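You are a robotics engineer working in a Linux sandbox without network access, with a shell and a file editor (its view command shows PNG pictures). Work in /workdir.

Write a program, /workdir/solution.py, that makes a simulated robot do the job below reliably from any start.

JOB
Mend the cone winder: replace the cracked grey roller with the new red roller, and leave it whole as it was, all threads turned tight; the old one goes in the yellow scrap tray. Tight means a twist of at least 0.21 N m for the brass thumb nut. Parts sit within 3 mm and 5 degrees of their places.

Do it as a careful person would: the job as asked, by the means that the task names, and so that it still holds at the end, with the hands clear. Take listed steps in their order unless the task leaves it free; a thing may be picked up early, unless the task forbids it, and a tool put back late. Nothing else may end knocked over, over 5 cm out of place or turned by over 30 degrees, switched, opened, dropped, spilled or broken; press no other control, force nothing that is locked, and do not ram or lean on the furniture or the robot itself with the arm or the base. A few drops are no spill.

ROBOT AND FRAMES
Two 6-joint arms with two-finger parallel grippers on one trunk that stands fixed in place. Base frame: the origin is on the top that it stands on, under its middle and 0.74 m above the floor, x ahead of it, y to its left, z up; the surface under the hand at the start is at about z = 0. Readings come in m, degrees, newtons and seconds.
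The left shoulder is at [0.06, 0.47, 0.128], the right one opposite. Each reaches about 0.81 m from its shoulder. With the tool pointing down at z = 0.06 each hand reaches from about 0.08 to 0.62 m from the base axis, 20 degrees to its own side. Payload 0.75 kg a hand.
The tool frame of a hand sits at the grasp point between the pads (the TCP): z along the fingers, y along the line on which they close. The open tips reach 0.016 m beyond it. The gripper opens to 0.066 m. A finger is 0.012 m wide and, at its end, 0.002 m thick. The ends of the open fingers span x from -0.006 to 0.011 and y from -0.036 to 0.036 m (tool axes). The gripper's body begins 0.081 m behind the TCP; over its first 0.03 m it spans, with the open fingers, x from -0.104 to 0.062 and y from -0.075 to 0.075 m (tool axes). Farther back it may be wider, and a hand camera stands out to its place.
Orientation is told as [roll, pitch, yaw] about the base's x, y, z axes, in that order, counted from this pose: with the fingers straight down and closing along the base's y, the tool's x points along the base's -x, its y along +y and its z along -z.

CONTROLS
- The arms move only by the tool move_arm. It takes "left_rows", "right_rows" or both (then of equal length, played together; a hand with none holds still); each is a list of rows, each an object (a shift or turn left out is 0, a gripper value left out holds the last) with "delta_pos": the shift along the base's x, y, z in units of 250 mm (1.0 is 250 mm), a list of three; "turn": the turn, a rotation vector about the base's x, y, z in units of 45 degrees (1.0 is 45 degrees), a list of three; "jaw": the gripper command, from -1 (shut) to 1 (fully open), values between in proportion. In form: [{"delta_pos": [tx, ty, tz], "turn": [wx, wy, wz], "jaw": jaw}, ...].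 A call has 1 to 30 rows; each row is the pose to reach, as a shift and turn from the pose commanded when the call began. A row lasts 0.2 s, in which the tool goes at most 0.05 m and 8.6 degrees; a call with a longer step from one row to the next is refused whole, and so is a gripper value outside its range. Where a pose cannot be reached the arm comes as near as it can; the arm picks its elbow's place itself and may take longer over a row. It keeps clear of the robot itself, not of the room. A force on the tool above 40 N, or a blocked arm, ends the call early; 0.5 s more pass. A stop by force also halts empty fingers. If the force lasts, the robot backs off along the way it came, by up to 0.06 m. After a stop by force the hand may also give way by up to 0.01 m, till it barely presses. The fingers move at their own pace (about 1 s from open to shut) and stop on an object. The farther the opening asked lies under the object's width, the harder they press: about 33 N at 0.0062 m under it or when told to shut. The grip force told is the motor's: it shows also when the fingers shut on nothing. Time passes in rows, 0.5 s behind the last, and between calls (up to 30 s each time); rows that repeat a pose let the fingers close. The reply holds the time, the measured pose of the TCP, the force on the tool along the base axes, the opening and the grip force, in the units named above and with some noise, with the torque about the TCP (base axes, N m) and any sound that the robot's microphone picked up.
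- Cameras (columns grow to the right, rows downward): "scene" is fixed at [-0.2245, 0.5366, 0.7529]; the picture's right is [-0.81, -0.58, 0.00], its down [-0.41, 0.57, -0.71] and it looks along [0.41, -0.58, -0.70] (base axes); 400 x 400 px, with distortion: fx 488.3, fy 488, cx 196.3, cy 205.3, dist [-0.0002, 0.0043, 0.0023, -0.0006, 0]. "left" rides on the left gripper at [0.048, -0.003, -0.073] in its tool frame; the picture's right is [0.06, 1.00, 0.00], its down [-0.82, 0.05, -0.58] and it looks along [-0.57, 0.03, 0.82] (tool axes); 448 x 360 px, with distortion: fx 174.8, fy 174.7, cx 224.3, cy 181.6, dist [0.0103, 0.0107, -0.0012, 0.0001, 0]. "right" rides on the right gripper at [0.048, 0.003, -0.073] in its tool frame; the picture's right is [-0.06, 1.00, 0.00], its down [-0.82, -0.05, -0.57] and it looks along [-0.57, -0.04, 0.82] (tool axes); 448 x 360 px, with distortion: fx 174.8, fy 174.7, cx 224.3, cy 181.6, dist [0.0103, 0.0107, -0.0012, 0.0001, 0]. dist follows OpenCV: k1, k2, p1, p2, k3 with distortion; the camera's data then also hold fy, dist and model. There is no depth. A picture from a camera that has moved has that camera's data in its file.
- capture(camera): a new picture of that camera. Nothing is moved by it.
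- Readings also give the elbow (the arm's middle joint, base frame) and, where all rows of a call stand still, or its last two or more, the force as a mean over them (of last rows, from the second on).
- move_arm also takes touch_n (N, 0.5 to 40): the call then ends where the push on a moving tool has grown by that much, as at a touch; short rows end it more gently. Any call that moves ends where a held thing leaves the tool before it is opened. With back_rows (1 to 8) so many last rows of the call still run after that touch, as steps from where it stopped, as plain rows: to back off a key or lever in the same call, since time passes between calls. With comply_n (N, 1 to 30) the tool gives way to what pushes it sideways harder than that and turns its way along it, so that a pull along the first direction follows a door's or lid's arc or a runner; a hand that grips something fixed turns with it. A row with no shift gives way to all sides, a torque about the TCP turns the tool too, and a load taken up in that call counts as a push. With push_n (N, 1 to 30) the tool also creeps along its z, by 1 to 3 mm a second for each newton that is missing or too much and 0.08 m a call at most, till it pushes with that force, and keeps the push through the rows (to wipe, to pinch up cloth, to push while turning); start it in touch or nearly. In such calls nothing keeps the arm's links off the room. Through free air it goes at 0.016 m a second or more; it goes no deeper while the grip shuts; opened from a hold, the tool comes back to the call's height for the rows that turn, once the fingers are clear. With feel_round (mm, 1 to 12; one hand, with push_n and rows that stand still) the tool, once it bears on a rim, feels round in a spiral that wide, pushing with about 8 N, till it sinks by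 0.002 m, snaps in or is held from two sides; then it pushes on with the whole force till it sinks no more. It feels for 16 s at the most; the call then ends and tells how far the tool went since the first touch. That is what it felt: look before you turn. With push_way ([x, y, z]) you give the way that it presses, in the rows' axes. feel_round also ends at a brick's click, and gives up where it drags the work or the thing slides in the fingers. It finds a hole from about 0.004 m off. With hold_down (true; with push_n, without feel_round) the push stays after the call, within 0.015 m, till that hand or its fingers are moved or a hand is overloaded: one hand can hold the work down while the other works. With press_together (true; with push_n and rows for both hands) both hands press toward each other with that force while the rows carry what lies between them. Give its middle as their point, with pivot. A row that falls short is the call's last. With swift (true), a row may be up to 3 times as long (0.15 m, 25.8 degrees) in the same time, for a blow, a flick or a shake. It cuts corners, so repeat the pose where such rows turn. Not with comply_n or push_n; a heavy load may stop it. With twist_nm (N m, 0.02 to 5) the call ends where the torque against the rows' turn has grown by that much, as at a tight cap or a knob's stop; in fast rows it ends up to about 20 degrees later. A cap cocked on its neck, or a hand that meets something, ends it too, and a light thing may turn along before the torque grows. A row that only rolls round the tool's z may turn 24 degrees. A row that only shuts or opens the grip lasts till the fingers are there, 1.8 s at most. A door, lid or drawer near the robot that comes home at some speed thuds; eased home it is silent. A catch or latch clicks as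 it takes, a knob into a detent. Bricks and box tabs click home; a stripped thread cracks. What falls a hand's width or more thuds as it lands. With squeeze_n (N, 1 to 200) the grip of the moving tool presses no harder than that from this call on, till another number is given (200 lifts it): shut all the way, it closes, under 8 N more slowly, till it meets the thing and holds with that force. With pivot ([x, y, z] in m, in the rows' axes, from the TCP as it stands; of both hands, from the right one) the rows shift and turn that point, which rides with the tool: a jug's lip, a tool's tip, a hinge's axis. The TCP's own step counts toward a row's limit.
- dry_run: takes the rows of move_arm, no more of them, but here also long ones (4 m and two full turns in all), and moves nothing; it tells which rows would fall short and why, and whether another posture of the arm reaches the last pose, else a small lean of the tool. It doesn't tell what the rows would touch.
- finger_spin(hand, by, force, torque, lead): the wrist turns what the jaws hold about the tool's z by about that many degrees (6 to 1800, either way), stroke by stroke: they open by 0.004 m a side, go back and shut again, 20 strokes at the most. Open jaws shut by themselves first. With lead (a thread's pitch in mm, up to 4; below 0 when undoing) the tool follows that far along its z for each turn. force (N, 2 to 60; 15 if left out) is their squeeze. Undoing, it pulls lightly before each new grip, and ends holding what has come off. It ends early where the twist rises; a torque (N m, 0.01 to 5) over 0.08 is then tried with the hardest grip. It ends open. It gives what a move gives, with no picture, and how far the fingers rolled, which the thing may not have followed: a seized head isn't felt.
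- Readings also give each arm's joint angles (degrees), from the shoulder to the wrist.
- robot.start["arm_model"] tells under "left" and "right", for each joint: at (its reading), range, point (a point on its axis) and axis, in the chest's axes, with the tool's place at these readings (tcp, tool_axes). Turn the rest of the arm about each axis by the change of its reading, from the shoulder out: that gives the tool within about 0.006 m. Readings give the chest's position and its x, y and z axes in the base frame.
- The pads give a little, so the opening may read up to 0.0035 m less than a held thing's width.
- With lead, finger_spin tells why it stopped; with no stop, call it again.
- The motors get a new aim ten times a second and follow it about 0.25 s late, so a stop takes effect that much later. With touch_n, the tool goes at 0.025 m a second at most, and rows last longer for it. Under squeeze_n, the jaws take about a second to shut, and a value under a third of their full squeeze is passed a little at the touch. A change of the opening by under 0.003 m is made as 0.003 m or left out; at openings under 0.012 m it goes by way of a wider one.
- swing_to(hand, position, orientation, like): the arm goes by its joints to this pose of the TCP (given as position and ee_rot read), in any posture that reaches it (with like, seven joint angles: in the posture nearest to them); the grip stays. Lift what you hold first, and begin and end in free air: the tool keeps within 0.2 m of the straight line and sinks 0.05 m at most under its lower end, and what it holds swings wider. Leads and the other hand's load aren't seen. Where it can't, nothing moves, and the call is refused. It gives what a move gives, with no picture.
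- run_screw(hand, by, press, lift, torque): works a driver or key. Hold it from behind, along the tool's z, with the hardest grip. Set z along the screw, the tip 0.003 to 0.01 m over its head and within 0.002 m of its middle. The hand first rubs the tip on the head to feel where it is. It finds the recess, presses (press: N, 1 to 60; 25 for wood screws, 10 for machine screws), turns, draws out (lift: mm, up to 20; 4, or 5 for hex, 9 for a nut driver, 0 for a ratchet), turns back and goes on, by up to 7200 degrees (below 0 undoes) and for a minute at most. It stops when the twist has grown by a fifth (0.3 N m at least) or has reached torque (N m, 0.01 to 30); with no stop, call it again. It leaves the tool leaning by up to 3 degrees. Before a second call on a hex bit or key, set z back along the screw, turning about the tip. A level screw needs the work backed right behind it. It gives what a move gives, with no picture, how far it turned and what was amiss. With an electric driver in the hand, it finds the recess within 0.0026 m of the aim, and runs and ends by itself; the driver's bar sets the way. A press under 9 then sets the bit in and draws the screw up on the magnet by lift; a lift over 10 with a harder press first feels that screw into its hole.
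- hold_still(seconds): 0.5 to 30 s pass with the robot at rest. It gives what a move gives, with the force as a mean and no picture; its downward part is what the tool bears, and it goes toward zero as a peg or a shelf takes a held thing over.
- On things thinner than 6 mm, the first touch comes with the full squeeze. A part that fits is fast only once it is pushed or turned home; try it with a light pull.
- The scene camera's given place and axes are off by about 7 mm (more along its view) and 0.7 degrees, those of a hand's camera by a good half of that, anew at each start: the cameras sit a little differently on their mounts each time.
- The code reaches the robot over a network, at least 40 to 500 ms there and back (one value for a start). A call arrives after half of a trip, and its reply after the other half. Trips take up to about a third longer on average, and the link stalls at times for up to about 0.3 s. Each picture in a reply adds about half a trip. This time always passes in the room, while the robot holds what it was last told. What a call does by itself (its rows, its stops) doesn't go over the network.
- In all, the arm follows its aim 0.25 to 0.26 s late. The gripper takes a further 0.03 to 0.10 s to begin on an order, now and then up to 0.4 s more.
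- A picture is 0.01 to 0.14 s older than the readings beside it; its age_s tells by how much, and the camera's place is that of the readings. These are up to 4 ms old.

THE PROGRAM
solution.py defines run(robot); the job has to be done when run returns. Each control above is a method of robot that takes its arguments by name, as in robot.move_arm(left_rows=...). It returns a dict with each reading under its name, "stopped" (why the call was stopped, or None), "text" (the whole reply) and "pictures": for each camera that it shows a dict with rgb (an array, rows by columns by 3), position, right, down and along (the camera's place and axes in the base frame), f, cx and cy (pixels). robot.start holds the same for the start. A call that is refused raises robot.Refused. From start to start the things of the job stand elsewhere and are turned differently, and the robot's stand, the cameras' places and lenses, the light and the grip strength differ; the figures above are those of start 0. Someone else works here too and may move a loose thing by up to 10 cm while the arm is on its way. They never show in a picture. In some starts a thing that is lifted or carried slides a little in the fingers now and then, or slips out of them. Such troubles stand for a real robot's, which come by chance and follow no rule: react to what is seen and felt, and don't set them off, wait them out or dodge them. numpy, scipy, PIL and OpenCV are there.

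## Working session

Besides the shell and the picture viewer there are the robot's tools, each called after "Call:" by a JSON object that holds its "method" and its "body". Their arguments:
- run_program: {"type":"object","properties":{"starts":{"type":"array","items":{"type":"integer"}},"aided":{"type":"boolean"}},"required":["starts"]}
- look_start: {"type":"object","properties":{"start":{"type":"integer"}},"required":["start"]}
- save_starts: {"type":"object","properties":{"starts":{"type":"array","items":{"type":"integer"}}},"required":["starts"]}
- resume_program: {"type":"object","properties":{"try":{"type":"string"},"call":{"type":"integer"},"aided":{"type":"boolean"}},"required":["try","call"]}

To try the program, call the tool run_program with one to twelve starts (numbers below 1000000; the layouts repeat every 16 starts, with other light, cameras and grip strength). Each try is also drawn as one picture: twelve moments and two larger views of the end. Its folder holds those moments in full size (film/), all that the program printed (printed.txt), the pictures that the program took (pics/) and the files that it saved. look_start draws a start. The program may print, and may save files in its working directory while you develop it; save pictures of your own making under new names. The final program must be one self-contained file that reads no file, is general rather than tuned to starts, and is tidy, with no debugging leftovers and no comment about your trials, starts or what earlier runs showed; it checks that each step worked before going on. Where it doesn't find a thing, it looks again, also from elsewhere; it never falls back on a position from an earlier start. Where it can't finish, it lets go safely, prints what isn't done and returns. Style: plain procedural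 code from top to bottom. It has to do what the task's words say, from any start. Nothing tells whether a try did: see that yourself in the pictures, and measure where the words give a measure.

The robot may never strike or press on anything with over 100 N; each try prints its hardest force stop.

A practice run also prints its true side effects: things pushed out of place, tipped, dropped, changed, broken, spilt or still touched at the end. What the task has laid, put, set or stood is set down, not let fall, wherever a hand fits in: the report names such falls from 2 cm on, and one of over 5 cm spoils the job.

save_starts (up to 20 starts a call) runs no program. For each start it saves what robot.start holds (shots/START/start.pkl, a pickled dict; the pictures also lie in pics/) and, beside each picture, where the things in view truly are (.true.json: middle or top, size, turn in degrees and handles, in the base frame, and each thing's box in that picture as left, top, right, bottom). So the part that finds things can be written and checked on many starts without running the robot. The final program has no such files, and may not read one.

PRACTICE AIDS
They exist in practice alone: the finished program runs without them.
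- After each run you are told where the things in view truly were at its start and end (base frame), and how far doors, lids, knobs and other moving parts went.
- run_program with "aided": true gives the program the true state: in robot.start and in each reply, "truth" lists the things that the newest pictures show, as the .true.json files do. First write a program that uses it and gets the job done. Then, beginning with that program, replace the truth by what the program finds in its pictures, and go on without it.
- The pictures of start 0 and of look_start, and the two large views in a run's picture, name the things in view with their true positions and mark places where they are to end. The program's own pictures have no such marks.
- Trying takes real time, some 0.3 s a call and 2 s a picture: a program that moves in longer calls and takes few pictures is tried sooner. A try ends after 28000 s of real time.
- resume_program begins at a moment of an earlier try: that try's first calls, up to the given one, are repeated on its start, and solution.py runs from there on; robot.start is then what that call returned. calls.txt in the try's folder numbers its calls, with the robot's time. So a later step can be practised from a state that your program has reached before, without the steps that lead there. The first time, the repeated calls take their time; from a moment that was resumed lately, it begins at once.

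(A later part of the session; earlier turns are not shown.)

```bash
cd /workdir && cat src/c_see.py src/d_model.py src/e_cal.py
```

```text
# ---------------------------------------------------------------- outlines in pictures

def project(view, camera, points):
    pic = view.picture
    local = (np.asarray(points) - camera[:3, 3]) @ camera[:3, :3]
    depth = np.maximum(local[..., 2], MM)
    x, y = np.clip(local[..., 0] / depth, -3, 3), np.clip(local[..., 1] / depth, -3, 3)
    k1, k2, p1, p2, k3 = pic["dist"]
    r = x * x + y * y
    gain = 1 + r * (k1 + r * (k2 + r * k3))
    return np.stack([pic["cx"] + pic["f"] * (x * gain + 2 * p1 * x * y + p2 * (r + 2 * x * x)),
                     pic["cy"] + pic["fy"] * (y * gain + p1 * (r + 2 * y * y) + 2 * p2 * x * y)], -1)


def sample(image, pixels, outside=None):
    pixels = pixels.astype(np.float32)
    border = cv2.BORDER_REPLICATE if outside is None else cv2.BORDER_CONSTANT
    return cv2.remap(image, pixels[..., 0], pixels[..., 1], cv2.INTER_LINEAR, borderMode=border,
                     borderValue=outside or 0)


def profiles(view, pixels, normals, steps):
    """The colours along each normal, averaged a little along the edge."""
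    along = normals[:, ::-1] * [1, -1]
    line = steps[None, :, None] * normals[:, None]
    return sum(sample(view.image, (pixels + side * along)[:, None] + line) for side in (-1, 0, 1)) / 3


def find_edges(view, pixels, normals, tone, reach):
    """How far along each outward normal the tone ends, and how sharply."""
    steps = np.arange(-reach - 3, reach + 3.01, 0.5)
    slope = 2 * gaussian_filter1d(np.log(profiles(view, pixels, normals, steps) + 12), 1.6, axis=1, order=1,
                                  mode="nearest")
    if tone == ANY:
        slope = np.linalg.norm(slope - 0.6 * slope.mean(2, keepdims=True), axis=2)
    else:
        slope = -slope @ np.array(tone)
    best = np.argmax(slope * np.exp(-0.5 * (steps / (1.2 * reach)) ** 2) * (np.abs(steps) <= reach), axis=1)
    offset, strength = steps[best], slope[np.arange(len(best)), best]
    for _ in range(2):
        colours = profiles(view, pixels + offset[:, None] * normals, normals, np.arange(-2.5, 2.51, 0.5)) ** 2.2
        outer = colours[:, -2:].mean(1)
        contrast = colours[:, :2].mean(1) - outer
        cover = ((colours[:, 2:-2] - outer[:, None]) * contrast[:, None]).sum((1, 2))
        offset = offset + np.clip(0.5 * cover / ((contrast ** 2).sum(1) + 1e-6) - 1.75, -0.6, 0.6)
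    return offset, strength


def segments(body, eye):
    """The pairs of corners that make up a convex body's outline from this eye."""
    low, high = body.low, body.high
    n = len(low)
    i = np.arange(n)
    j = (i + 1) % n
    up = high.mean(0) - low.mean(0)
    side = (np.cross(low[j] - low, high - low) * (eye - low)).sum(1) > 0
    top, bottom = up @ (eye - high[0]) > 0, up @ (eye - low[0]) < 0
    kinds = {"t": np.c_[i + n, j + n][side != top], "b": np.c_[i, j][side != bottom],
             "s": np.c_[j, j + n][side != side[j]]}
    return np.vstack([kinds[kind] for kind in body.edges])


def outline(view, camera, body):
    """Evenly spread points of the body's outline, their pixels and outward normals."""
    corners = np.vstack([body.low, body.high])
    seen = project(view, camera, corners)
    pairs = segments(body, camera[:3, 3])
    lengths = np.clip(np.linalg.norm(seen[pairs[:, 1]] - seen[pairs[:, 0]], axis=1), 1e-6, 500)
    ends = np.r_[0, np.cumsum(lengths)]
    marks = np.arange(1.25, ends[-1], 2.5)
    k = np.searchsorted(ends, marks) - 1
    a, b = corners[pairs[k, 0]], corners[pairs[k, 1]]
    points = a + (b - a) * ((marks - ends[k]) / lengths[k])[:, None]
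    pixels, normals = edge_normals(view, camera, points, b - a)
    inward = ((pixels - project(view, camera, corners.mean(0))) * normals).sum(1) < 0
    normals[inward] *= -1
    return points, pixels, normals


def edge_normals(view, camera, points, tangents):
    pixels = project(view, camera, points)
    normals = (project(view, camera, points + 1e-4 * tangents) - pixels)[:, ::-1] * [-1, 1]
    return pixels, normals / (np.linalg.norm(normals, axis=1)[:, None] + 1e-12)


def cover(mask, view, camera, corners, margin=2):
    hull = cv2.convexHull(np.round(project(view, camera, corners)).astype(np.int32))
    cv2.fillConvexPoly(mask, hull, 1)
    if margin:
        cv2.polylines(mask, [hull], True, 1, 2 * margin + 1)


def hidden(view, things=(), margin=2):
    """The pixels that the fingers, the picture's rim and these (bodies, pose) pairs hide."""
    mask = np.ones(view.image.shape[:2], np.uint8)
    mask[3:-3, 3:-3] = 0
    if view.tool is not None:
        for corners in finger_hulls(view.width):
            cover(mask, view, view.camera, apply(view.tool, corners), margin)
    for bodies, pose in things:
        for body in bodies:
            cover(mask, view, view.camera, apply(pose, np.vstack([body.low, body.high])), margin)
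    return mask


def is_free(mask, pixels):
    index = np.clip(np.round(pixels).astype(int), 0, [mask.shape[1] - 1, mask.shape[0] - 1])
    return mask[index[..., 1], index[..., 0]] == 0


def match_edges(view, bodies, pose, mask, reach):
    """Pairs the visible outlines of the bodies, listed front to back, with edges of the picture."""
    camera = inverse(pose) @ view.camera
    mask = mask.copy()
    found = [np.zeros((0, 8))]
    for body in bodies:
        if body.tone is not None and reach <= body.reach:
            points, pixels, normals = outline(view, camera, body)
            free = is_free(mask, pixels)
            if free.any():
                points, pixels, normals = points[free], pixels[free], normals[free]
                offset, strength = find_edges(view, pixels, normals, body.tone, reach)
                found.append(np.c_[points, pixels + offset[:, None] * normals, normals, strength > 0.025])
        if body.hides:
            cover(mask, view, camera, np.vstack([body.low, body.high]))
    found = np.vstack(found)
    return found[found[:, 7] > 0, :7], len(found)


def edge_misses(view, camera, found):
    return ((project(view, camera, found[:, :3]) - found[:, 3:5]) * found[:, 5:7]).sum(1)


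def fit(view, bodies, guess, sigma, mask, reaches=(8, 5, 3, 2), start=None):
    """Fits a thing's pose to the picture; sigma tells how far it may lie from the guess, in its own axes."""
    x = np.zeros(6) if start is None else gap(np.eye(4), inverse(guess) @ start)
    info, good, count = np.zeros((6, 6)), 0, 0
    for reach in reaches:
        found, count = match_edges(view, bodies, guess @ twist(x), mask, reach)
        if len(found) < 8:
            return SimpleNamespace(pose=guess, info=np.zeros((6, 6)), share=0.0, count=0)
        noise = max(1.0, reach / 2)

        def misses(y):
            return edge_misses(view, inverse(guess @ twist(y)) @ view.camera, found) / noise

        x, info = solve(misses, x, sigma, soft=0.45, rounds=2)
        good = int((np.abs(misses(x)) * noise < 0.7).sum())
    return SimpleNamespace(pose=guess @ twist(x), info=info, share=good / count, count=good)


def plane_pixels(view, xs, ys, height):
    return project(view, view.camera, np.stack(np.meshgrid(xs, ys, [height], indexing="ij"), -1)[:, :, 0])


def edge_map(view, mask, xs, ys, height, tone):
    """The directions of the edges on a level plane: signed for a tone, else as doubled angles."""
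    pixels = plane_pixels(view, xs, ys, height)
    light = cv2.GaussianBlur(np.log(sample(view.image, pixels) + 12), (0, 0), 1.2)
    dx, dy = np.gradient(light, axis=(0, 1))
    if tone == ANY:
        dx, dy = [d - 0.6 * d.mean(2, keepdims=True) for d in (dx, dy)]
        edges = ((dx + 1j * dy) ** 2).sum(2) / ((dx ** 2 + dy ** 2).sum(2) + 0.025 ** 2)
    else:
        edges = -(dx + 1j * dy) @ np.array(tone)
        edges /= np.hypot(np.abs(edges), 0.03)
    return edges * is_free(mask, pixels)


def ring_marks(ring, cell):
    """Evenly spread points of a level ring and its outward normals, as complex numbers."""
    corners = np.r_[ring, ring[:1]] @ [1, 1j, 0]
    ends = np.r_[0, np.cumsum(np.abs(np.diff(corners)))]
    marks = np.arange(cell / 2, ends[-1], cell)
    sides = np.diff(corners)[np.searchsorted(ends, marks) - 1]
    return np.interp(marks, ends, corners), -1j * sides / np.abs(sides)


def search(view, bodies, mask, centre, radius, yaws, cell, count):
    """The upright poses within radius of centre that match the picture's edges best."""
    outlined = [b for b in bodies if b.tone is not None and b.reach > 5]
    half = int(max(np.hypot(*b.low[:, :2].T).max() for b in outlined) / cell) + 2
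    steps = np.arange(-half - int(radius / cell), half + int(radius / cell) + 1) * cell
    xs, ys = centre[0] + steps, centre[1] + steps
    scores = np.zeros((len(yaws), len(steps) - 2 * half, len(steps) - 2 * half))
    for body in outlined:
        for ring in [body.high] + [body.low] * int(body.high[0, 2] - body.low[0, 2] > 0.03):
            edges = edge_map(view, mask, xs, ys, centre[2] + ring[0, 2], body.tone)
            points, normals = ring_marks(ring, cell)
            for score, spin in zip(scores, np.exp(1j * np.array(yaws))):
                pattern = np.zeros((2 * half + 1, 2 * half + 1), complex)
                index = np.round(points * spin / cell) + half * (1 + 1j)
                np.add.at(pattern, (index.real.astype(int), index.imag.astype(int)),
                          (normals * spin) ** (2 if body.tone == ANY else 1))
                for part in (np.real, np.imag):
                    score += cv2.matchTemplate(np.float32(part(edges)), np.float32(part(pattern)), cv2.TM_CCORR)
    poses = []
    for _ in range(count):
        k, i, j = np.unravel_index(scores.argmax(), scores.shape)
        poses.append(flat(xs[i + half], ys[j + half], yaws[k], centre[2]))
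        scores[:, max(i - 5, 0):i + 6, max(j - 5, 0):j + 6] = -np.inf
    return poses


# ---------------------------------------------------------------- shapes, in mm
# The winder's frame lies on the table under the roller's pin, its x toward the yarn guide, its y along the bar.

ANY = "any"
BLUE = (0.0, -1.0, 1.0)
WARM = (0.7, 0.0, -0.7)
RED = (0.7, -0.7, 0.0)
YELLOW = (0.4, 0.3, -0.7)
DARK = (-0.3, -0.3, -0.3)


def body(low, high, tone=None, edges="tbs", reach=99, hides=True):
    """A convex body between two rings of corners; one without a tone only hides what lies behind it."""
    return SimpleNamespace(low=low * MM, high=high * MM, tone=tone, edges=edges, reach=reach, hides=hides)


def cone(x, y, r0, z0, r1, z1, *args, **kwargs):
    angle = np.arange(36) * 10 * DEG
    rings = [np.c_[x + r * np.cos(angle), y + r * np.sin(angle), z + 0 * angle] for r, z in ((r0, z0), (r1, z1))]
    return body(*rings, *args, **kwargs)


def rim(x, y, r, z, tone, reach=99):
    return cone(x, y, r, z - 0.02, r, z, tone, "tb", reach, False)


def slab(x0, x1, y0, y1, z0, z1, round_by, *args, **kwargs):
    r = round_by
    corners = []
    for k, centre in enumerate([(x1 - r, y1 - r), (x0 + r, y1 - r), (x0 + r, y0 + r), (x1 - r, y0 + r)]):
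        angle = (k + np.linspace(0, 1, 7 if r > 3 else 2)) * np.pi / 2
        corners.append(centre + r * np.c_[np.cos(angle), np.sin(angle)])
    corners = np.vstack(corners)
    return body(*[np.c_[corners, np.full(len(corners), z)] for z in (z0, z1)], *args, **kwargs)


def placed(bodies, pose, reach=99):
    return [SimpleNamespace(**{**vars(b), "low": apply(pose, b.low), "high": apply(pose, b.high),
                               "reach": min(b.reach, reach)}) for b in bodies]


def roller_shape(tone):
    return [rim(0, 0, 4.35, 48, DARK, 5), rim(0, 0, 8, 48, ANY, 5), cone(0, 0, 8, 16, 8, 48, ANY, "s", 3),
            cone(0, 0, 20, 0, 20, 16, tone)]


CORE = [rim(0, 0, 4.55, 85, DARK, 5), rim(0, 0, 11.55, 85, ANY), cone(0, 0, 23, 0, 13.2, 83, ANY, "sb")]
NUT = [rim(0, 0, 3.35, 15, DARK, 3), rim(0, 0, 13.75, 15, ANY), cone(0, 0, 13.75, 3.5, 13.75, 15, ANY, "b", 2)]
BAR = [rim(0, 0, 8.8, 8, ANY, 3), rim(47, 0, 3.8, 8, ANY, 2), rim(-47, 0, 3.8, 8, ANY, 2),
       slab(-60.7, 60.7, -12.75, 12.75, 0.2, 7.9, 0.2, ANY)]
TRAY = [slab(-70, 70, -70, 70, 2, 25, 12, YELLOW)]
GUIDE = [slab(69, 73, 11, 33, 82, 103, 1), cone(71, 22, 2, 19, 2, 85), cone(71, 22, 6, 14, 6, 19)]
BASE = [cone(0, 47, 9, 14, 8, 40), cone(0, -47, 9, 14, 8, 40), cone(-110, 0, 7, 32, 7, 68),
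        cone(-73, 0, 52, 28.4, 52, 31.5, WARM), slab(16.35, 76.3, -42.05, -28.05, 13.98, 14, 0.1, WARM, hides=False),
        slab(-137, 81.7, -64.25, 64.25, 3.9, 13.05, 15.6, BLUE)]

# A finger's gripping face: x of its two long edges at the tip, how they spread behind it, and the tip's z.
FINGER = SimpleNamespace(far=-2.5 * MM, near=8.2 * MM, spread=0.303, tip=17.5 * MM, back=0.7 * MM, taper=0.06)


def part(shape, seat, hold, width, tips):
    return SimpleNamespace(shape=shape, seat=seat, hold=hold * MM, width=width * MM, tips=np.array(tips) * MM)


# Each part: its shape, its foot's place on the winder (turned as the hand comes), the height at which the pads take
# it, the opening read there, and the heights of the tips that it has to pass on its way down.
PARTS = {
    "core": part(CORE, flat(0, 0, 180 * DEG, 0.056), 54, 34.7, [98]),
    "far nut": part(NUT, flat(0, 0.047, 90 * DEG, 0.048), 14.5, 26.4, [58]),
    "near nut": part(NUT, flat(0, -0.047, 90 * DEG, 0.048), 14.5, 26.4, [58]),
    "bar": part(BAR, flat(0, 0, 90 * DEG, 0.040), 10.5, 25.2, [66, 58]),
    "grey roller": part(roller_shape(ANY), flat(0, 0, 180 * DEG, 0.018), 38, 15.0, [98]),
    "red roller": part(roller_shape(RED), flat(0, 0, 180 * DEG, 0.018), 38, 15.0, [98]),
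}
PAD = (0, 0, 0.008)  # the middle of the pads' grip, in the tool's frame


def grip_on(name, lean=0.0):
    """The pose in the tool's frame in which a part is taken; a nut has to lie on the wrist's axis."""
    aside = 0 if "nut" in name else 2.5 * MM
    return inverse(shift(0, 0, PARTS[name].hold) @ down(0, lean) @ shift(-aside, 0, -PAD[2]))


def winder_bodies(fitted, before=None):
    """The winder with parts at these lifts over their seats, front to back; with before, only what hides that part."""
    roller = any("roller" in name for name in fitted)
    posts = [cone(0, y, 3, 48 if "bar" in fitted else 40, 3, 58) for y in (47, -47)]
    pin = [cone(0, 0, 4, 66, 4, 98), cone(0, 0, 8, 48, 8, 66)] if roller else [cone(0, 0, 4, 18, 4, 98)]
    bodies = list(GUIDE)
    for name, each in PARTS.items():
        bodies += {"far nut": pin, "bar": posts}.get(name, [])
        if name == before:
            return bodies
        if name in fitted:
            bodies += placed(each.shape, raised(each.seat, fitted[name]), 3)
    return bodies + BASE


def finger_hulls(width):
    def section(side, z, x0, x1, thick):
        return [[x, side * (width / 2 + y * MM), z * MM] for x in (x0 * MM, x1 * MM) for y in (0, thick)]

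    hulls = []
    for side in (-1, 1):
        hulls.append(np.array(section(side, 17.5, -2.5, 9, 3) + section(side, -50, -23, 30, 33)))
        hulls.append(np.array(section(side, -45, -21, 36, 36) + section(side, -66, -42, 36, 36)))
    return hulls


def finger_edges(width):
    """Points on the edges of both gripping faces, and the edges' directions."""
    f = FINGER
    points, tangents = [], []
    for side in (-1, 1):
        far, near = np.linspace(3, 58, 22) * MM, np.linspace(3, 38, 16) * MM
        across = f.far + (f.near - f.far) * np.linspace(0.2, 0.8, 6)
        for x, behind, tangent in [(f.far - f.spread * far, far, [-f.spread, 0, -1]),
                                   (f.near + f.spread * near, near, [-f.spread, 0, 1]),
                                   (across, 0 * across, [-1, 0, 0])]:
            points.append(np.c_[x, side * (width / 2 + f.back + f.taper * behind), f.tip - behind])
            tangents.append(np.tile(side * np.array(tangent), (len(x), 1)))
    return np.vstack(points), np.vstack(tangents)


# ---------------------------------------------------------------- calibration

def fit_fingers(arm, views):
    """Finds where the camera sits on the hand from the fingers' edges; gives that and its information."""
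    steps = np.arange(-13, 13.1, 1.0) * MM
    grid = np.stack(np.meshgrid(steps, steps, steps), -1).reshape(-1, 3)
    score = -0.02 * (grid ** 2).sum(1) / (8 * MM) ** 2
    for view in views:
        points, tangents = finger_edges(view.width)
        normals = edge_normals(view, arm.mount, points, tangents)[1]
        light = cv2.GaussianBlur(np.log(view.image.mean(2) + 20), (0, 0), 1.2)
        pixels = project(view, arm.mount, points[None] - grid[:, None])
        slope = sum(sample(cv2.Sobel(light, -1, 1 - k, k), pixels) * normals[:, k] for k in (0, 1))
        score += np.clip(slope / 0.4, -0.3, 1).mean(1) / len(views)
    x = np.r_[grid[score.argmax()], 0, 0, 0]
    for reach in (3, 2, 2):
        founds = []
        for view in views:
            points, tangents = finger_edges(view.width)
            pixels, normals = edge_normals(view, moved(arm.mount, x), points, tangents)
            offset, strength = find_edges(view, pixels, normals, DARK, reach)
            keep = (strength > 0.06) & (np.abs(pixels - [224, 180]) < [218, 174]).all(1)
            founds.append(np.c_[points, pixels + offset[:, None] * normals, normals][keep])

        def misses(y):
            each = [edge_misses(v, moved(arm.mount, y), found) for v, found in zip(views, founds)]
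            return np.concatenate(each) / np.sqrt(len(views))

        x, info = solve(misses, x, CAL_SIGMA[:6], soft=0.4 / np.sqrt(len(views)), rounds=2)
    return x, info


def calibrate(arm, views, fits, fingers):
    """Solves for the arm's calibration from sightings of the winder; gives the winder's pose and each misfit."""
    slack = np.diag(np.r_[[0.4 * MM] * 3, [0.12 * DEG] * 3] ** 2)
    sights = []
    for view, found in zip(views, fits):
        seen = inverse(view.camera) @ found.pose
        spread = np.linalg.inv(found.info + np.eye(6)) + slack
        sights.append((view, seen, np.linalg.cholesky(np.linalg.inv(spread)).T))
    mount, mount_info = fingers
    mount_root = np.linalg.cholesky(np.linalg.inv(
        np.linalg.inv(mount_info + np.eye(6)) + np.diag(np.r_[[0.5 * MM] * 3, [0.2 * DEG] * 3] ** 2))).T

    def misses(x):
        out = [mount_root @ (x[:6] - mount)]
        for view, seen, root in sights:
            camera = forward(arm, view.q + bend(x, view.torque))[0] @ true_mount(arm, x)
            out.append(root @ gap(np.eye(4), inverse(flat(*x[18:])) @ camera @ seen))
        return np.concatenate(out)

    rough = [*fits[-1].pose[:2, 3], yaw_of(fits[-1].pose)]
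    x = np.r_[mount, arm.cal[6:], rough]
    sigma, mean = np.r_[CAL_SIGMA, 1, 1, 1], np.r_[CAL_MEAN, rough]
    x = solve(misses, x, sigma, mean, rounds=2)[0]
    x = solve(misses, x, sigma, mean, soft=3, rounds=2)[0]
    arm.cal = x[:18]
    arm.pose = true_pose(arm, arm.q)
    return flat(*x[18:]), np.linalg.norm(misses(x).reshape(-1, 6), axis=1)
```

```bash
cd /workdir && cat src/f_job.py
```

```text
# ---------------------------------------------------------------- getting about

class Trouble(Exception):
    """A step did not work."""


def must(worked, why):
    if not worked:
        raise Trouble(why)


HAND_YAW = {"left": -90 * DEG, "right": 90 * DEG}  # keeps the gripper's long side off the far edge of the table
LOOKOUTS = {"right": [(0.18, -0.15), (0.19, -0.3), (0.33, -0.5), (0.18, -0.02)],
            "left": [(0.18, 0.24), (0.18, 0.08), (0.25, 0.33)]}
GATE = (0.19, -0.31)   # the way between the winder and the right arm's side of the table
SIDE = -0.42           # where that side begins


def polar(arm, point):
    """A point's distance and bearing from the arm's shoulder."""
    dx, dy = point[:2] - arm.points[0, :2]
    return np.hypot(dx, dy), np.arctan2(dy, dx)


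def lowest(arm, pose):
    """The height of the fingertips, or of the foot of what they hold."""
    return (pose @ arm.grip)[2, 3] if arm.held else apply(pose, [0, 0, FINGER.tip])[2]


def move(arm, goal, pace=0.03):
    must(travel(arm, goal, pace), "the %s arm was stopped: %s" % (arm.name, arm.reply["stopped"]))
    check_hold(arm)


def check_hold(arm):
    must(not arm.held or abs(arm.width - PARTS[arm.held].width) < 4 * MM, "the %s slipped" % arm.held)


def clear_height(job):
    return 0.155 if "core" in job.fitted else 0.115


def rise(job, arm):
    missing = clear_height(job) - lowest(arm, arm.pose)
    if missing > 5 * MM:
        move(arm, raised(arm.pose, missing), 0.015)


def go_over(job, arm, goal):
    """Goes to the goal, or above it where it lies low, at a height that clears the winder."""
    rise(job, arm)
    goal = raised(goal, max(0, clear_height(job) - lowest(arm, goal)))
    if arm.name == "right" and (arm.pose[1, 3] < SIDE) != (goal[1, 3] < SIDE):
        move(arm, shift(*GATE, max(goal[2, 3], arm.pose[2, 3])) @ down(HAND_YAW["right"]))
    move(arm, goal)


def look_down(job, arm, x, y, height=0.22):
    go_over(job, arm, shift(x, y, height) @ down(HAND_YAW[arm.name], -10 * DEG))
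    return capture(arm)


def retire(job, arm):
    x, y = (0.25, 0.35) if arm.name == "left" else (0.24, -0.39)
    go_over(job, arm, shift(x, y, 0.24) @ down(HAND_YAW[arm.name] / 2))


# ---------------------------------------------------------------- finding things

ALL_ROUND = np.arange(-180, 180, 5) * DEG
UNKNOWN = np.r_[[20 * MM] * 2, 15 * MM, [4 * DEG] * 2, 6 * DEG]    # how far a thing may lie from a guess
LOOSE = np.r_[[8 * MM] * 2, 4 * MM, [1 * DEG] * 2, 6 * DEG]
KNOWN = np.r_[[3 * MM] * 2, 1.5 * MM, [0.3 * DEG] * 2, 1 * DEG]
SEATED = np.r_[[0.7 * MM] * 2, 5 * MM, [1 * DEG] * 2, 2 * DEG]
IN_HAND = np.r_[4 * MM, 0.5 * MM, 1.5 * MM, 0.5 * DEG, 1.5 * DEG, 0.5 * DEG]


def level(pose, height=0.0):
    return flat(*pose[:2, 3], yaw_of(pose), height)


def blind(arm, view, margin=2):
    return hidden(view, [(PARTS[arm.held].shape, view.tool @ arm.grip)] if arm.held else [], margin)


def is_good(found, count):
    return found.share > 0.6 and found.count >= count


def find(view, bodies, mask, centre, radius, yaws, sigma, count):
    """The fits of a thing anywhere near centre that match the picture well, the best first."""
    cell = 4 * MM if np.abs(bodies[-1].low).max() > 0.065 else 2 * MM
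    fits = [fit(view, bodies, pose, sigma, mask, (10, 7, 5, 3, 2, 2) if cell > 3 * MM else (5, 3, 2, 2))
            for pose in search(view, bodies, mask, centre, radius, yaws, cell, 5)]
    return sorted([f for f in fits if is_good(f, count)], key=lambda f: -f.share * f.count)


def find_winder(job, arm, sigma):
    for x, y in LOOKOUTS[arm.name][::3] * 2 if arm.name == "right" else [(0.18, 0.08), (0.2, 0.15)] * 2:
        view = look_down(job, arm, x, y, 0.25)
        fits = find(view, winder_bodies(job.fitted), blind(arm, view, 6), (x, y, 0), 0.3, ALL_ROUND, sigma, 80)
        if fits:
            arm.winder = level(fits[0].pose)
            return
    raise Trouble("the winder is not to be seen")


def look(job, arm):
    """Measures the winder, and how the part in the hand sits, in one picture."""
    view = capture(arm)
    if arm.held:
        see_grip(arm, view)
    bodies, mask = winder_bodies(job.fitted), blind(arm, view)
    found = fit(view, bodies, level(arm.winder), KNOWN, mask, (5, 3, 2, 2))
    if not is_good(found, 60):
        found = fit(view, bodies, level(arm.winder), LOOSE, mask, (14, 10, 7, 5, 3, 2, 2))
    must(is_good(found, 60), "the winder is not where it was")
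    arm.winder = found.pose
    return view


def see_grip(arm, view):
    shape, mask, guess = PARTS[arm.held].shape, hidden(view, margin=1), view.tool @ arm.grip
    found = fit(view, shape, guess, IN_HAND, mask, (5, 3, 2, 2))
    if not is_good(found, 35):
        found = fit(view, shape, guess, 3 * IN_HAND, mask, (16, 12, 8, 5, 3, 2, 2))
    must(is_good(found, 35), "the %s is not to be seen in the hand" % arm.held)
    arm.grip = inverse(view.tool) @ found.pose


def seat_offset(job, arm, view, name):
    """How far a part is seen from its place on the winder; None if it isn't seen there."""
    each = PARTS[name]
    mask = hidden(view, [(winder_bodies(job.fitted, name), arm.winder)])
    seat = arm.winder @ each.seat
    found = fit(view, each.shape, raised(seat, job.fitted.get(name, 0)), SEATED, mask, (7, 5, 3, 2, 2))
    return gap(seat, found.pose) if is_good(found, 20) else None


def see_loose(arm, view, shape, near, radius):
    """The pose of the thing of this shape that stands nearest to a place, or None."""
    yaws = ALL_ROUND[:36] if shape is BAR else ALL_ROUND[:18] if shape is TRAY else [0.0]
    fits = find(view, shape, blind(arm, view, 3), near, radius, yaws, LOOSE, 50 if shape is TRAY else 25)
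    fits = [f for f in fits if f.share > fits[0].share - 0.2]
    return min((f.pose for f in fits), key=lambda pose: np.linalg.norm(pose[:3, 3] - near), default=None)


def locate(job, arm, name):
    """Looks for a loose thing where it was last, then from all over this arm's side."""
    shape = TRAY if name == "tray" else PARTS[name].shape
    last = job.places.get(name)
    for x, y in ([] if last is None else [last[:2, 3]]) + LOOKOUTS[arm.name] * 2:
        view = look_down(job, arm, x, y, 0.14 if last is not None and name != "tray" else 0.22)
        pose = see_loose(arm, view, shape, (x, y, 0.0), 0.22)
        if pose is not None:
            job.places[name] = pose
            return pose
        last = None
    raise Trouble("the %s is not to be seen" % name)


# Looks that calibrate an arm: outward from the pin, sideways, height, roll, lean and opening.
SURVEY = [(-0.06, 0, 0.19, 0, -12, 0.066), (-0.1, 0, 0.13, 0, 0, 0.05), (-0.09, -0.03, 0.175, 35, 0, 0.04),
          (-0.02, 0, 0.18, -45, 0, 0.066), (0.02, 0, 0.185, -85, 0, 0.05), (0, 0, 0.185, -110, -15, 0.066),
          (-0.05, 0, 0.22, -30, 10, 0.033), (-0.02, 0, 0.18, 0, 25, 0.066)]


def survey(job, arm):
    """Calibrates the arm on the winder, seen from several sides; False if the looks don't agree."""
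    views, fits, fingers = [], [], None
    side = 1 if arm.name == "right" else -1
    for out, across, height, roll, lean, width in SURVEY:
        distance, bearing = polar(arm, arm.winder[:3, 3])
        reach = 0.52 + 0.2 * np.sin(min(lean, 20) * DEG) - 0.7 * (height - 0.13)
        goal = flat(*arm.points[0, :2], bearing) @ shift(min(distance + out, reach), side * across, height)
        arm.jaw = 2 * width / OPEN - 1
        if height > arm.pose[2, 3] + 0.03:
            move(arm, raised(arm.pose, 0.03))
        move(arm, goal @ down(side * roll * DEG, lean * DEG))
        view = capture(arm)
        found = fit(view, winder_bodies(job.fitted), arm.winder, UNKNOWN / min(1 + len(views), 4),
                    hidden(view, margin=3), (14, 9, 5, 3, 2, 2))
        if not is_good(found, 60):
            continue
        views.append(view)
        fits.append(found)
        if len(views) in (1, 4, 7):
            fingers = fit_fingers(arm, views)
        arm.winder, misfits = calibrate(arm, views, fits, fingers)
    return len(views) >= 6 and misfits[1:].max() < 8


def get_bearings(job, arm):
    for _ in range(3):
        find_winder(job, arm, UNKNOWN)
        if survey(job, arm):
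            return
    raise Trouble("the %s arm's looks at the winder don't agree" % arm.name)


def choose_places(job, arm):
    """Picks bare patches of table on the right arm's side for the parts that come off."""
    cell = 4 * MM
    xs, ys = np.arange(0.1, 0.6, cell), np.arange(-0.8, -0.3, cell)
    gx, gy = np.meshgrid(xs, ys, indexing="ij")
    distance = np.hypot(gx - arm.points[0, 0], gy - arm.points[0, 1])
    wanted = (distance > 0.21) & (distance < 0.44) & (gx > 0.22) & (gy < SIDE - 0.04)
    bare = np.zeros(gx.shape, np.uint8)
    for x, y in [(0.32, -0.45), (0.36, -0.58)]:
        view = look_down(job, arm, x, y)
        pixels = plane_pixels(view, xs, ys, 0.0)
        light = np.log(cv2.GaussianBlur(sample(view.image, pixels), (0, 0), 0.8) + 10)
        hue, seen = light - light.mean(2, keepdims=True), is_free(hidden(view, margin=4), pixels)
        usual = np.median(hue[seen & wanted], axis=0)
        bare |= seen & (np.linalg.norm(hue - usual, axis=2) < 0.5 * np.linalg.norm(usual) + 0.02)
    for name, needs, takes in [("far nut", 0.05, 0.02), ("near nut", 0.05, 0.02), ("bar", 0.08, 0.05),
                               ("core", 0.08, 0.06)]:
        room = cv2.distanceTransform(bare, cv2.DIST_L2, 5) * cell
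        cost = np.hypot(gx - 0.26, gy - SIDE) + 20 * np.maximum(needs - room, 0) + 9 * ~wanted
        i, j = np.unravel_index(cost.argmin(), cost.shape)
        must(room[i, j] > 0.6 * needs, "there is no room on the table for the %s" % name)
        job.spots[name] = flat(xs[i], ys[j], HAND_YAW["right"])
        bare[np.hypot(gx - xs[i], gy - ys[j]) < takes] = 0


# ---------------------------------------------------------------- taking and setting down

def open_for(arm, name):
    arm.jaw = 2 * (PARTS[name].width + (0.02 if name == "core" else 0.016)) / OPEN - 1


def shut_on(arm, name, grip, squeeze=25):
    set_jaw(arm, 0, squeeze_n=squeeze)
    must(abs(arm.width - PARTS[name].width) < 3 * MM, "the fingers missed the %s" % name)
    arm.held, arm.grip = name, grip


def let_go(arm, margin=0.016):
    set_jaw(arm, PARTS[arm.held].width + margin)
    arm.held, arm.tied = None, False


def foot(arm):
    return arm.grip[:3, 3]


def take_from_table(job, arm, name):
    grip, shape = grip_on(name), PARTS[name].shape
    pose = locate(job, arm, name)
    open_for(arm, name)
    for above in (0.06, 0.03):
        turned = wrap(yaw_of(pose) - HAND_YAW[arm.name], np.pi) if shape is BAR else 0
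        goal = flat(*pose[:2, 3], HAND_YAW[arm.name] + turned, pose[2, 3]) @ inverse(grip)
        if above > 0.05:
            go_over(job, arm, goal)
        move(arm, raised(goal, above))
        view = capture(arm)
        found = fit(view, shape, level(pose, pose[2, 3]), LOOSE, hidden(view), (8, 5, 3, 2, 2))
        must(is_good(found, 35), "the %s is not where it was" % name)
        pose = job.places[name] = found.pose
    turned = wrap(yaw_of(pose) - HAND_YAW[arm.name], np.pi) if shape is BAR else 0
    pose = flat(*apply(pose, [0, 0, PARTS[name].hold])[:2], HAND_YAW[arm.name] + turned, pose[2, 3])
    goal = pose @ inverse(grip)
    must(slide(arm, goal, PAD) and settle(arm, goal, PAD, height=1 * MM), "the hand did not get down to the %s" % name)
    shut_on(arm, name, inverse(arm.pose) @ pose)
    arm.grip[1, 3] = 0
    move(arm, raised(arm.pose, 0.02), 0.01)
    see_grip(arm, capture(arm))


def set_down(job, arm, spot):
    """Stands the held part on a level spot and lets go of it."""
    name = arm.held
    go_over(job, arm, spot @ inverse(arm.grip))
    move(arm, raised(spot, 0.02) @ inverse(arm.grip), 0.02)
    see_grip(arm, capture(arm))
    move(arm, raised(spot, 0.008) @ inverse(arm.grip), 0.005)
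    slide(arm, raised(spot, -5 * MM) @ inverse(arm.grip), foot(arm), 3.5 * MM, 2.5)
    job.places[name] = level(arm.pose @ arm.grip, spot[2, 3])
    let_go(arm)
    move(arm, raised(arm.pose, 0.035), 0.01)
    view = capture(arm)
    found = fit(view, PARTS[name].shape, job.places[name], LOOSE, hidden(view), (8, 5, 3, 2, 2))
    must(is_good(found, 30), "the %s does not stand where it was put" % name)
    job.places[name] = found.pose


def on_winder(arm, name, grip, lift=0.0, yaw=0.0, aside=(0, 0)):
    """The tool's pose that has a part, held so, this far over its place on the winder."""
    return arm.winder @ PARTS[name].seat @ flat(*aside, yaw, lift) @ inverse(grip)


def lift_of(arm):
    """How far the held part's foot is over its place on the winder."""
    return (inverse(arm.winder @ PARTS[arm.held].seat) @ arm.pose @ arm.grip)[2, 3]


def come_down_to(job, arm, name, grip, lift=0.0, yaw=0.0):
    """Brings the open fingers round a part that sits on the winder."""
    arm.jaw = 1.0
    go_over(job, arm, on_winder(arm, name, grip, lift, yaw))
    look(job, arm)
    open_for(arm, name)
    move(arm, on_winder(arm, name, grip, lift + 0.03, yaw))
    look(job, arm)
    must(slide(arm, on_winder(arm, name, grip, lift, yaw), PAD), "the hand did not get down to the %s" % name)


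def draw_off(job, arm):
    """Lifts the held part straight up until it is clear of the winder; False if it sticks."""
    name = arm.held
    yaw = yaw_of(inverse(arm.winder @ PARTS[name].seat) @ arm.pose @ arm.grip)
    clear = (0.058 if "nut" in name else 0.098) + 8 * MM - PARTS[name].seat[2, 3]
    arm.tied = True
    went = slide(arm, on_winder(arm, name, arm.grip, clear, yaw), foot(arm), (3 if "nut" in name else 8) * MM, 6)
    check_hold(arm)
    if went:
        arm.tied = False
        del job.fitted[name]
        look(job, arm)
    return went


def take_off(job, arm, name):
    lean, yaw = 0.0, 0.0
    if arm.name == "left":
        distance, bearing = polar(arm, arm.winder[:3, 3])
        lean = np.interp(distance, [0.48, 0.66], [0, 38 * DEG])
        yaw = bearing - yaw_of(arm.winder @ PARTS[name].seat)
    grip = grip_on(name, lean)
    come_down_to(job, arm, name, grip, yaw=yaw)
    goal = on_winder(arm, name, grip, yaw=yaw)
    must(settle(arm, goal, PAD, 0.5 * MM), "the hand did not get round the %s" % name)
    shut_on(arm, name, inverse(arm.pose) @ goal @ grip)
    look(job, arm)
    must(draw_off(job, arm), "the %s sticks" % name)


TRIES = np.array([(0, 0), (0, 0), (1, 0), (-1, 0), (0, 1), (0, -1), (2, 0), (-2, 0), (1, 1), (-1, -1), (1, -1),
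                  (-1, 1)]) * 0.8 * MM


def pass_tip(job, arm, tip, depth):
    """Lowers the held part over a tip until it is that deep, trying round about where it is blocked."""
    name = arm.held
    entry = tip - PARTS[name].seat[2, 3]
    for aside in TRIES:
        slide(arm, on_winder(arm, name, arm.grip, entry + 4 * MM), foot(arm))
        look(job, arm)
        settle(arm, on_winder(arm, name, arm.grip, entry + 3 * MM, 0, aside), foot(arm), 0.3 * MM)
        arm.tied = True
        slide(arm, on_winder(arm, name, arm.grip, entry - depth - 2 * MM, 0, aside), foot(arm), 3 * MM)
        look(job, arm)
        if lift_of(arm) < entry - depth / 2:
            return
    raise Trouble("the %s does not go on" % name)


def bring_over(job, arm):
    name = arm.held
    go_over(job, arm, on_winder(arm, name, arm.grip))
    look(job, arm)


def put_on(job, arm):
    name = arm.held
    bring_over(job, arm)
    for tip in PARTS[name].tips:
        pass_tip(job, arm, tip, 5 * MM)
    slide(arm, on_winder(arm, name, arm.grip, -4 * MM), foot(arm), 6 * MM, 7)
    look(job, arm)
    must(lift_of(arm) < 2.5 * MM, "the %s does not go down" % name)
    let_go(arm)
    job.fitted[name] = 0.0
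    slide(arm, raised(arm.pose, 0.02), PAD, 0.01)
    check_seat(job, arm, name)


def check_seat(job, arm, name):
    offset = seat_offset(job, arm, look(job, arm), name)
    must(offset is not None and np.linalg.norm(offset[:3]) < 3 * MM, "the %s does not sit in its place" % name)


# ---------------------------------------------------------------- the thumb nuts

SWING = 45 * DEG     # the open fingers clear the roller's pin within this roll to either side
STEP = 0.23 * MM     # what a stroke from side to side lifts a nut
FREE = 5.5 * MM      # the length of the thread


def grip_nut(job, arm, name, yaw, squeeze):
    grip = grip_on(name)
    goal = on_winder(arm, name, grip, job.fitted[name], yaw)
    must(settle(arm, goal, PAD, 0.8 * MM, 2.5 * MM, 6), "the hand is held up at the %s" % name)
    shut_on(arm, name, inverse(arm.pose) @ goal @ grip, squeeze)
    arm.tied = True


def roll(arm, by, **options):
    """Turns the hand about its own axis, counter-clockwise from above, the other joints slack."""
    q = arm.q.copy()
    q[5] += by * np.sign(forward(arm, q)[1][5, 5])
    return step_to(arm, q, **options)


def unscrew(job, arm, name):
    come_down_to(job, arm, name, grip_on(name))
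    for stroke in range(1, 45):
        grip_nut(job, arm, name, -SWING, 200 if stroke < 3 else 15)
        must(roll(arm, 2 * SWING), "the %s does not turn" % name)
        job.fitted[name] = min(stroke * STEP, FREE)
        let_go(arm, 0.009)
        if stroke % 5 == 1:
            seat_offset(job, arm, look(job, arm), name)
        if stroke > 24 and stroke % 3 == 0:
            grip_nut(job, arm, name, 0.0, 25)
            look(job, arm)
            if draw_off(job, arm):
                return
            let_go(arm, 0.009)
    raise Trouble("the %s does not come off" % name)


def screw_on(job, arm):
    name = arm.held
    bring_over(job, arm)
    move(arm, on_winder(arm, name, arm.grip, 0.022), 0.02)
    pass_tip(job, arm, 0.058, 4.5 * MM)
    roll(arm, -SWING)
    let_go(arm, 0.009)
    job.fitted[name] = FREE
    for stroke in range(1, 36):
        grip_nut(job, arm, name, SWING, 15 if stroke < 18 else 200)
        free = roll(arm, -2 * SWING, twist_nm=0.3)
        job.fitted[name] = max(FREE - stroke * STEP, 0)
        let_go(arm, 0.009)
        if stroke % 3 == 0 or not free:
            seat_offset(job, arm, look(job, arm), name)
        if not free:
            break
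    nudge(arm, on_winder(arm, name, grip_on(name)), PAD, 0)
    slide(arm, raised(arm.pose, 0.02), PAD, 0.01)
    check_seat(job, arm, name)


# ---------------------------------------------------------------- the job

def scrap_roller(job):
    arm = job.left
    retire(job, job.right)
    get_bearings(job, arm)
    arm.jaw = 1.0
    tray = locate(job, arm, "tray")
    take_off(job, arm, "grey roller")
    set_down(job, arm, flat(*tray[:2, 3], polar(arm, tray[:3, 3])[1] + 90 * DEG, tray[2, 3] + 4 * MM))
    retire(job, arm)


def run(robot):
    left, right = make_arm(robot, "left"), make_arm(robot, "right")
    job = SimpleNamespace(left=left, right=right, places={}, spots={},
                          fitted={name: 0.0 for name in PARTS if name != "red roller"})
    retire(job, left)
    move(right, shift(0.2, -0.2, 0.26) @ down(0))
    get_bearings(job, right)
    right.jaw = 1.0
    choose_places(job, right)
    for name in ("core", "far nut", "near nut", "bar"):
        (unscrew if "nut" in name else take_off)(job, right, name)
        set_down(job, right, job.spots[name])
    scrap_roller(job)
    for name in ("red roller", "bar", "far nut", "near nut", "core"):
        right.jaw = 1.0
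        take_from_table(job, right, name)
        (screw_on if "nut" in name else put_on)(job, right)
    retire(job, right)
```

```bash
cd /workdir && cat dev/hooks.py dev/resume.py dev/sends.py dev/sf.py dev/lib.py dev/tq.py
```

```text
# ======== development hooks (not part of the final program)
import pickle as _pickle, time as _time, traceback as _tb, copy as _copy
_LOG=[];_FITS=[];_STATES=[];_J={};_DEPTH=[0]
class _Proxy:
    def __init__(s,r): s._r=r;s.start=r.start;s.Refused=r.Refused
    def __getattr__(s,n):
        f=getattr(s._r,n)
        def g(**k):
            try: r=f(**k)
            except s._r.Refused as e:
                print('REFUSED',n,e);_LOG.append((n,k,e.args));raise
            _LOG.append((n,k,r))
            extra=[l for l in r['text'].split('\n') if l and not l.startswith(('clock','left_','right_','chest','taken','stops so far')) and 'joints allow' not in l and 'stops so far' not in l]
            if (r.get('stopped') or extra) and n!='dry_run': _say('!! %s t=%s stopped=%s %s'%(n,r.get('clock'),r.get('stopped'),' | '.join(extra)[:300]))
            return r
        return g
np.set_printoptions(precision=2,suppress=True,linewidth=200)
def _say(s): print('%4d %s%s'%(len(_LOG),' '*_DEPTH[0],s))
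def fmt(e): return '[%s | %s]'%(' '.join('%.1f'%v for v in e[:3]*1e3),' '.join('%.1f'%v for v in e[3:]/DEG))
_fit=fit
def fit(view,bodies,guess,sigma,mask,*a,**k):
    f=_fit(view,bodies,guess,sigma,mask,*a,**k)
    n=[i+1 for i,l in enumerate(_LOG) if l[0]=='capture' and any(p is view.picture for p in l[2]['pictures'].values())]
    found,_=match_edges(view,bodies,f.pose,mask,2);cam=inverse(f.pose)@view.camera
    _FITS.append(dict(call=n[0] if n else 0,uv=project(view,cam,found[:,:3]),miss=edge_misses(view,cam,found),share=f.share,count=f.count,pose=f.pose,guess=guess,camera=view.camera,tool=view.tool,width=view.width,nb=len(bodies),fitted=dict(_J['job'].fitted) if _J else None,sigma=sigma))
    return f
def _last(): F=_FITS[-1];return 'f%d %.2f/%d'%(len(_FITS)-1,F['share'],F['count'])
def _arm(a):
    r=a.reply;n=a.name
    return 'w %.1f F %s b %.1f Tz %.2f'%(a.width*1e3,np.round(r[n+'_contact_force']).astype(int),support(a),r[n+'_ft_torque'][2])
def _freeze(job):
    d={k:v for k,v in vars(job).items() if k not in('left','right')}
    for n in('left','right'): d[n]={k:v for k,v in vars(getattr(job,n)).items() if k not in('robot',)}
    return _copy.deepcopy(d)
def _wrap(name,after=None,head=False):
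    if name not in globals(): return
    f=globals()[name]
    def g(*a,**k):
        if a and hasattr(a[0],'fitted'): _J['job']=a[0]
        if head:
            _say('%s %s'%(name,[x for x in a if isinstance(x,str)] or ''));_DEPTH[0]+=1
            if _J: _STATES.append((len(_LOG),name,_freeze(_J['job'])))
        try: r=f(*a,**k)
        except Trouble as t:
            if head or after: _say('XX %s: %s'%(name,t))
            raise
        finally:
            if head: _DEPTH[0]-=1
        if after:
            s=after(r,*a,**k)
            if s: _say(s)
        return r
    globals()[name]=g
def _look(r,job,arm,*a,**k):
    s='look %s W %s'%(_last(),fmt(np.r_[arm.winder[:3,3],Rotation.from_matrix(arm.winder[:3,:3]).as_euler('xyz')]))
    if arm.held:
        F=_FITS[-2];s+=' held %.2f/%d grip %s seat %s'%(F['share'],F['count'],fmt(gap(np.eye(4),inverse(grip_on(arm.held))@arm.grip)),fmt(gap(np.eye(4),inverse(arm.winder@PARTS[arm.held].seat)@arm.pose@arm.grip)))
    return s
for _n in 'get_bearings choose_places take_off unscrew set_down take_from_table put_on screw_on scrap_roller pass_tip draw_off locate retire tighten recover'.split(): _wrap(_n,head=True)
_wrap('look',_look)
_wrap('slide',lambda r,arm,goal,point=(0,0,0),*a,**k:'slide %s %s %s'%(r,fmt(miss_at(arm.pose,goal,point)),_arm(arm)))
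_wrap('settle',lambda r,arm,goal,point=(0,0,0),*a,**k:'settle %s %s'%(r,fmt(miss_at(arm.pose,goal,point))) if not r or len(a)<3 else None)
_wrap('survey',lambda r,job,arm:'survey %s %s mount %s zeros %s shares %s'%(r,arm.name,fmt(arm.cal[:6]),arm.cal[6:12]/DEG,[round(F['share'],2) for F in _FITS[-8:]]))
_wrap('seat_offset',lambda r,job,arm,view,name:'seat %s %s %s'%(name,_last(),r is not None and fmt(r)))
_wrap('see_loose',lambda r,*a:'loose %s %s'%(r is not None and (r[:3,3]*1e3).round(1),[(round(F['share'],2),F['count']) for F in _FITS[-5:]]))
_wrap('choose_places',lambda r,job,arm:'spots %s'%{k:v[:2,3] for k,v in job.spots.items()})
_wrap('set_down',lambda r,job,arm,spot:'stands %s %s'%(_last(),fmt(gap(spot,_FITS[-1]['pose']))))
_wrap('take_from_table',lambda r,job,arm,name:'took %s grip %s'%(_last(),fmt(gap(np.eye(4),inverse(grip_on(name))@arm.grip))))
def _roll(r,arm,by,**k):
    name=arm.held;rel=inverse(arm.winder@PARTS[name].seat)@arm.pose@grip_on(name)
    return 'roll %s %s %s'%(r,fmt(gap(np.eye(4),rel)),_arm(arm))
_wrap('roll',_roll)
def _thaw(d,robot):
    job=SimpleNamespace(**d)
    for n in('left','right'): setattr(job,n,SimpleNamespace(robot=robot,**d[n]))
    _J['job']=job
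    return job
_SENDS=[];_send=send
def send(arm,path,plays,**k):
    q0,p0=arm.q,arm.play.copy();r=_send(arm,path,plays,**k)
    _SENDS.append((len(_LOG),arm.name,q0,path[-1],p0,plays[-1],arm.q,arm.effort,arm.tied,arm.width,support(arm),arm.pose));return r
_run=run
def run(robot):
    t=_time.process_time()
    try: _run(_Proxy(robot))
    except Exception as e: print('EXC',repr(e),[(f.name,f.lineno) for f in _tb.extract_tb(e.__traceback__) if f.name!='g'])
    finally:
        _pickle.dump((_J.get('start',robot.start),_LOG,_FITS,_STATES,_freeze(_J['job']) if _J else None,_SENDS),open('log.pkl','wb'));print('cpu',round(_time.process_time()-t,1),'calls',len(_LOG),'pics',sum(l[0]=='capture' for l in _LOG))
# resume.py RUN            -> lists states
# resume.py RUN IDX body.py -> builds solution.py that thaws that state and runs body(job)
import sys,pickle,base64,subprocess,zlib
run=sys.argv[1]
L=pickle.load(open('/workdir/runs/%s/log.pkl'%run,'rb'))
if len(sys.argv)==2:
    for i,(c,n,d) in enumerate(L[3]): print(i,c,n,d['right']['held'],d['left']['held'],list(d['fitted']))
    print('end',len(L[1]));sys.exit()
c,n,d=(len(L[1]),'end',L[4]) if sys.argv[2]=='end' else L[3][int(sys.argv[2])]
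st={k:v for k,v in L[0].items()}
st['pictures']={k:{a:b for a,b in p.items() if a!='rgb'} for k,p in st['pictures'].items()}
blob=base64.b64encode(zlib.compress(pickle.dumps((d,st,c)))).decode()
body=open(sys.argv[3]).read()
open('/tmp/res.py','w').write('\n\n'+body+'''
def run(robot):
    import base64,zlib
    d,st,c=_pickle.loads(zlib.decompress(base64.b64decode(%r)))
    _J['start']=st;_LOG.extend([('skip',{},None)]*c)
    body(_thaw(d,robot))
'''%blob)
subprocess.check_call(['./mk.sh','/tmp/res.py']);print('resume at call',c,n)
import pickle,sys,numpy as np
D=np.pi/180
S=pickle.load(open('/workdir/runs/%s/log.pkl'%sys.argv[1],'rb'))[5]
f=lambda v:' '.join('%5.2f'%x for x in v)
for c,n,q0,qt,p0,p1,q1,eff,tied,w,sup,pose in S:
    if int(sys.argv[2])<=c<=int(sys.argv[3]): print('%3d'%c,n[0],'T' if tied else ' ','want',f((qt-q0)/D),'| got',f((q1-q0)/D),'| eff',f(eff),'| w %.1f s %.1f'%(w*1e3,sup),np.round(pose[:3,3]*1e3,1))
# show fits: sf.py RUN [-z half] f1 f2 ...   (matched edge points, green = inlier)
exec(open('/workdir/dev/lib.py').read())
run=sys.argv[1];args=sys.argv[2:];half=None
if args[0]=='-z': half=int(args[1]);args=args[2:]
start,LOG,FITS=load(run)
ps=[]
for a in args:
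    F=FITS[int(a.lstrip('f'))];v=view_of(LOG,F);uv=F['uv'];ok=np.abs(F['miss'])<0.7
    h=half or 180
    c=(uv.min(0)+uv.max(0))/2 if len(uv) else np.array([224,180])
    x0=int(np.clip(c[0]-h,0,448-2*h));y0=int(np.clip(c[1]-h,0,360-2*h))
    im=zoom(v.picture['rgb'],(x0,y0,x0+2*h,y0+2*h),s=480/(2*h),step=0,pts=[(uv[ok],(0,255,0)),(uv[~ok],(0,0,255))])
    im=np.ascontiguousarray(im[::-1,::-1]);cv2.putText(im,'%s call %d %.2f/%d'%(a,F['call'],F['share'],F['count']),(3,14),0,0.5,(255,0,255));ps.append(im)
grid(ps,min(3,len(ps)))
import glob,pickle,sys
src=''.join(open(f).read() for f in sorted(glob.glob('/workdir/src/[a-z]_*.py')))
exec(src)
sys.path.insert(0,'/workdir/dev')
from zoom import zoom,grid
np.set_printoptions(precision=2,suppress=True,linewidth=200)
def fmt(e): return '%s %s'%(np.round(e[:3]*1e3,1),np.round(e[3:]/DEG,2))
def load(run):
    start,LOG,FITS=pickle.load(open('/workdir/runs/%s/log.pkl'%run,'rb'))[:3]
    return start,LOG,FITS
def view_of(LOG,F):
    pic=list(LOG[F['call']-1][2]['pictures'].values())[0]
    return SimpleNamespace(picture=pic,image=pic['rgb'].astype(np.float32),camera=F['camera'],tool=F['tool'],width=F['width'])
def ring(x,y,r,z,n=24):
    a=np.arange(n)*2*np.pi/n
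    return np.c_[x+r*np.cos(a),y+r*np.sin(a),z+0*a]*MM
def ray(view,cam,uv):
    p=view.picture
    K=np.array([[p['f'],0,p['cx']],[0,p['fy'],p['cy']],[0,0,1]])
    n=cv2.undistortPoints(np.array(uv,float).reshape(-1,1,2),K,np.array(p['dist']))[:,0]
    return np.c_[n,np.ones(len(n))]@cam[:3,:3].T
def around(view,cam,pt,h):
    c=project(view,cam,np.array(pt)*MM).round().astype(int)
    x0=int(np.clip(c[0]-h,0,448-2*h));y0=int(np.clip(c[1]-h,0,360-2*h))
    return (x0,y0,x0+2*h,y0+2*h)

def replay(run,name='right'):
    """all views of one arm, with call numbers (cal at mean)"""
    st,LOG,F=load(run)
    rob=SimpleNamespace(start=st);arm=make_arm(rob,name);out={}
    for i,(n,k,r) in enumerate(LOG):
        if not isinstance(r,dict): continue
        if n=='capture':
            if k['camera']==name:
                rob.capture=lambda camera,r=r:r;out[i+1]=capture(arm)
        elif name+'_position' in r: take_reply(arm,r)
    return arm,out,LOG,F
exec(open('/workdir/dev/lib.py').read())
def table(run,name='right'):
    s,LOG,F=load(run)
    a=make_arm(SimpleNamespace(start=s),name)
    cmd=forward(a,a.aim)[0];qc=a.q.copy();out=[]
    for i,(n,k,r) in enumerate(LOG):
        if n=='move_arm' and name+'_rows' in k and isinstance(r,dict):
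            q0=a.q;take_reply(a,r)
            row=k[name+'_rows'][-1]
            step=np.r_[np.array(row.get('delta_pos',[0,0,0]))*.25,np.array(row.get('turn',[0,0,0]))*45*DEG]
            cmd=moved(cmd,step);qc0=qc;qc=backward(a,cmd,a.q)
            pose,J,pts=forward(a,a.q)
            Jw=np.vstack([np.cross(J[3:].T,pts[4]-pts).T,J[3:]])
            tau=-Jw.T@np.r_[r[name+'_contact_force'],r[name+'_ft_torque']]
            out.append(SimpleNamespace(call=i+1,cmd=(qc-qc0)/DEG,dq=(a.q-q0)/DEG,e=(qc-a.q+SAG*weight_torque(a,a.q))/DEG,tau=tau,w=a.width*1e3,load=weight_torque(a,a.q),q=a.q,pts=pts,J=J,rows=len(k[name+'_rows']),grip=r[name+'_grasp_force']))
    return out
if __name__=='__main__' and len(sys.argv)>3:
    f=lambda v:' '.join('%5.2f'%x for x in v)
    for o in table(sys.argv[1],*sys.argv[4:]):
        if int(sys.argv[2])<=o.call<=int(sys.argv[3]): print('%3d'%o.call,'cmd',f(o.cmd[:5]),'| dq',f(o.dq[:5]),'| e',f(o.e[:5]),'| tau',f(o.tau),'| %.1f'%o.w)
    print(o.pts)
```

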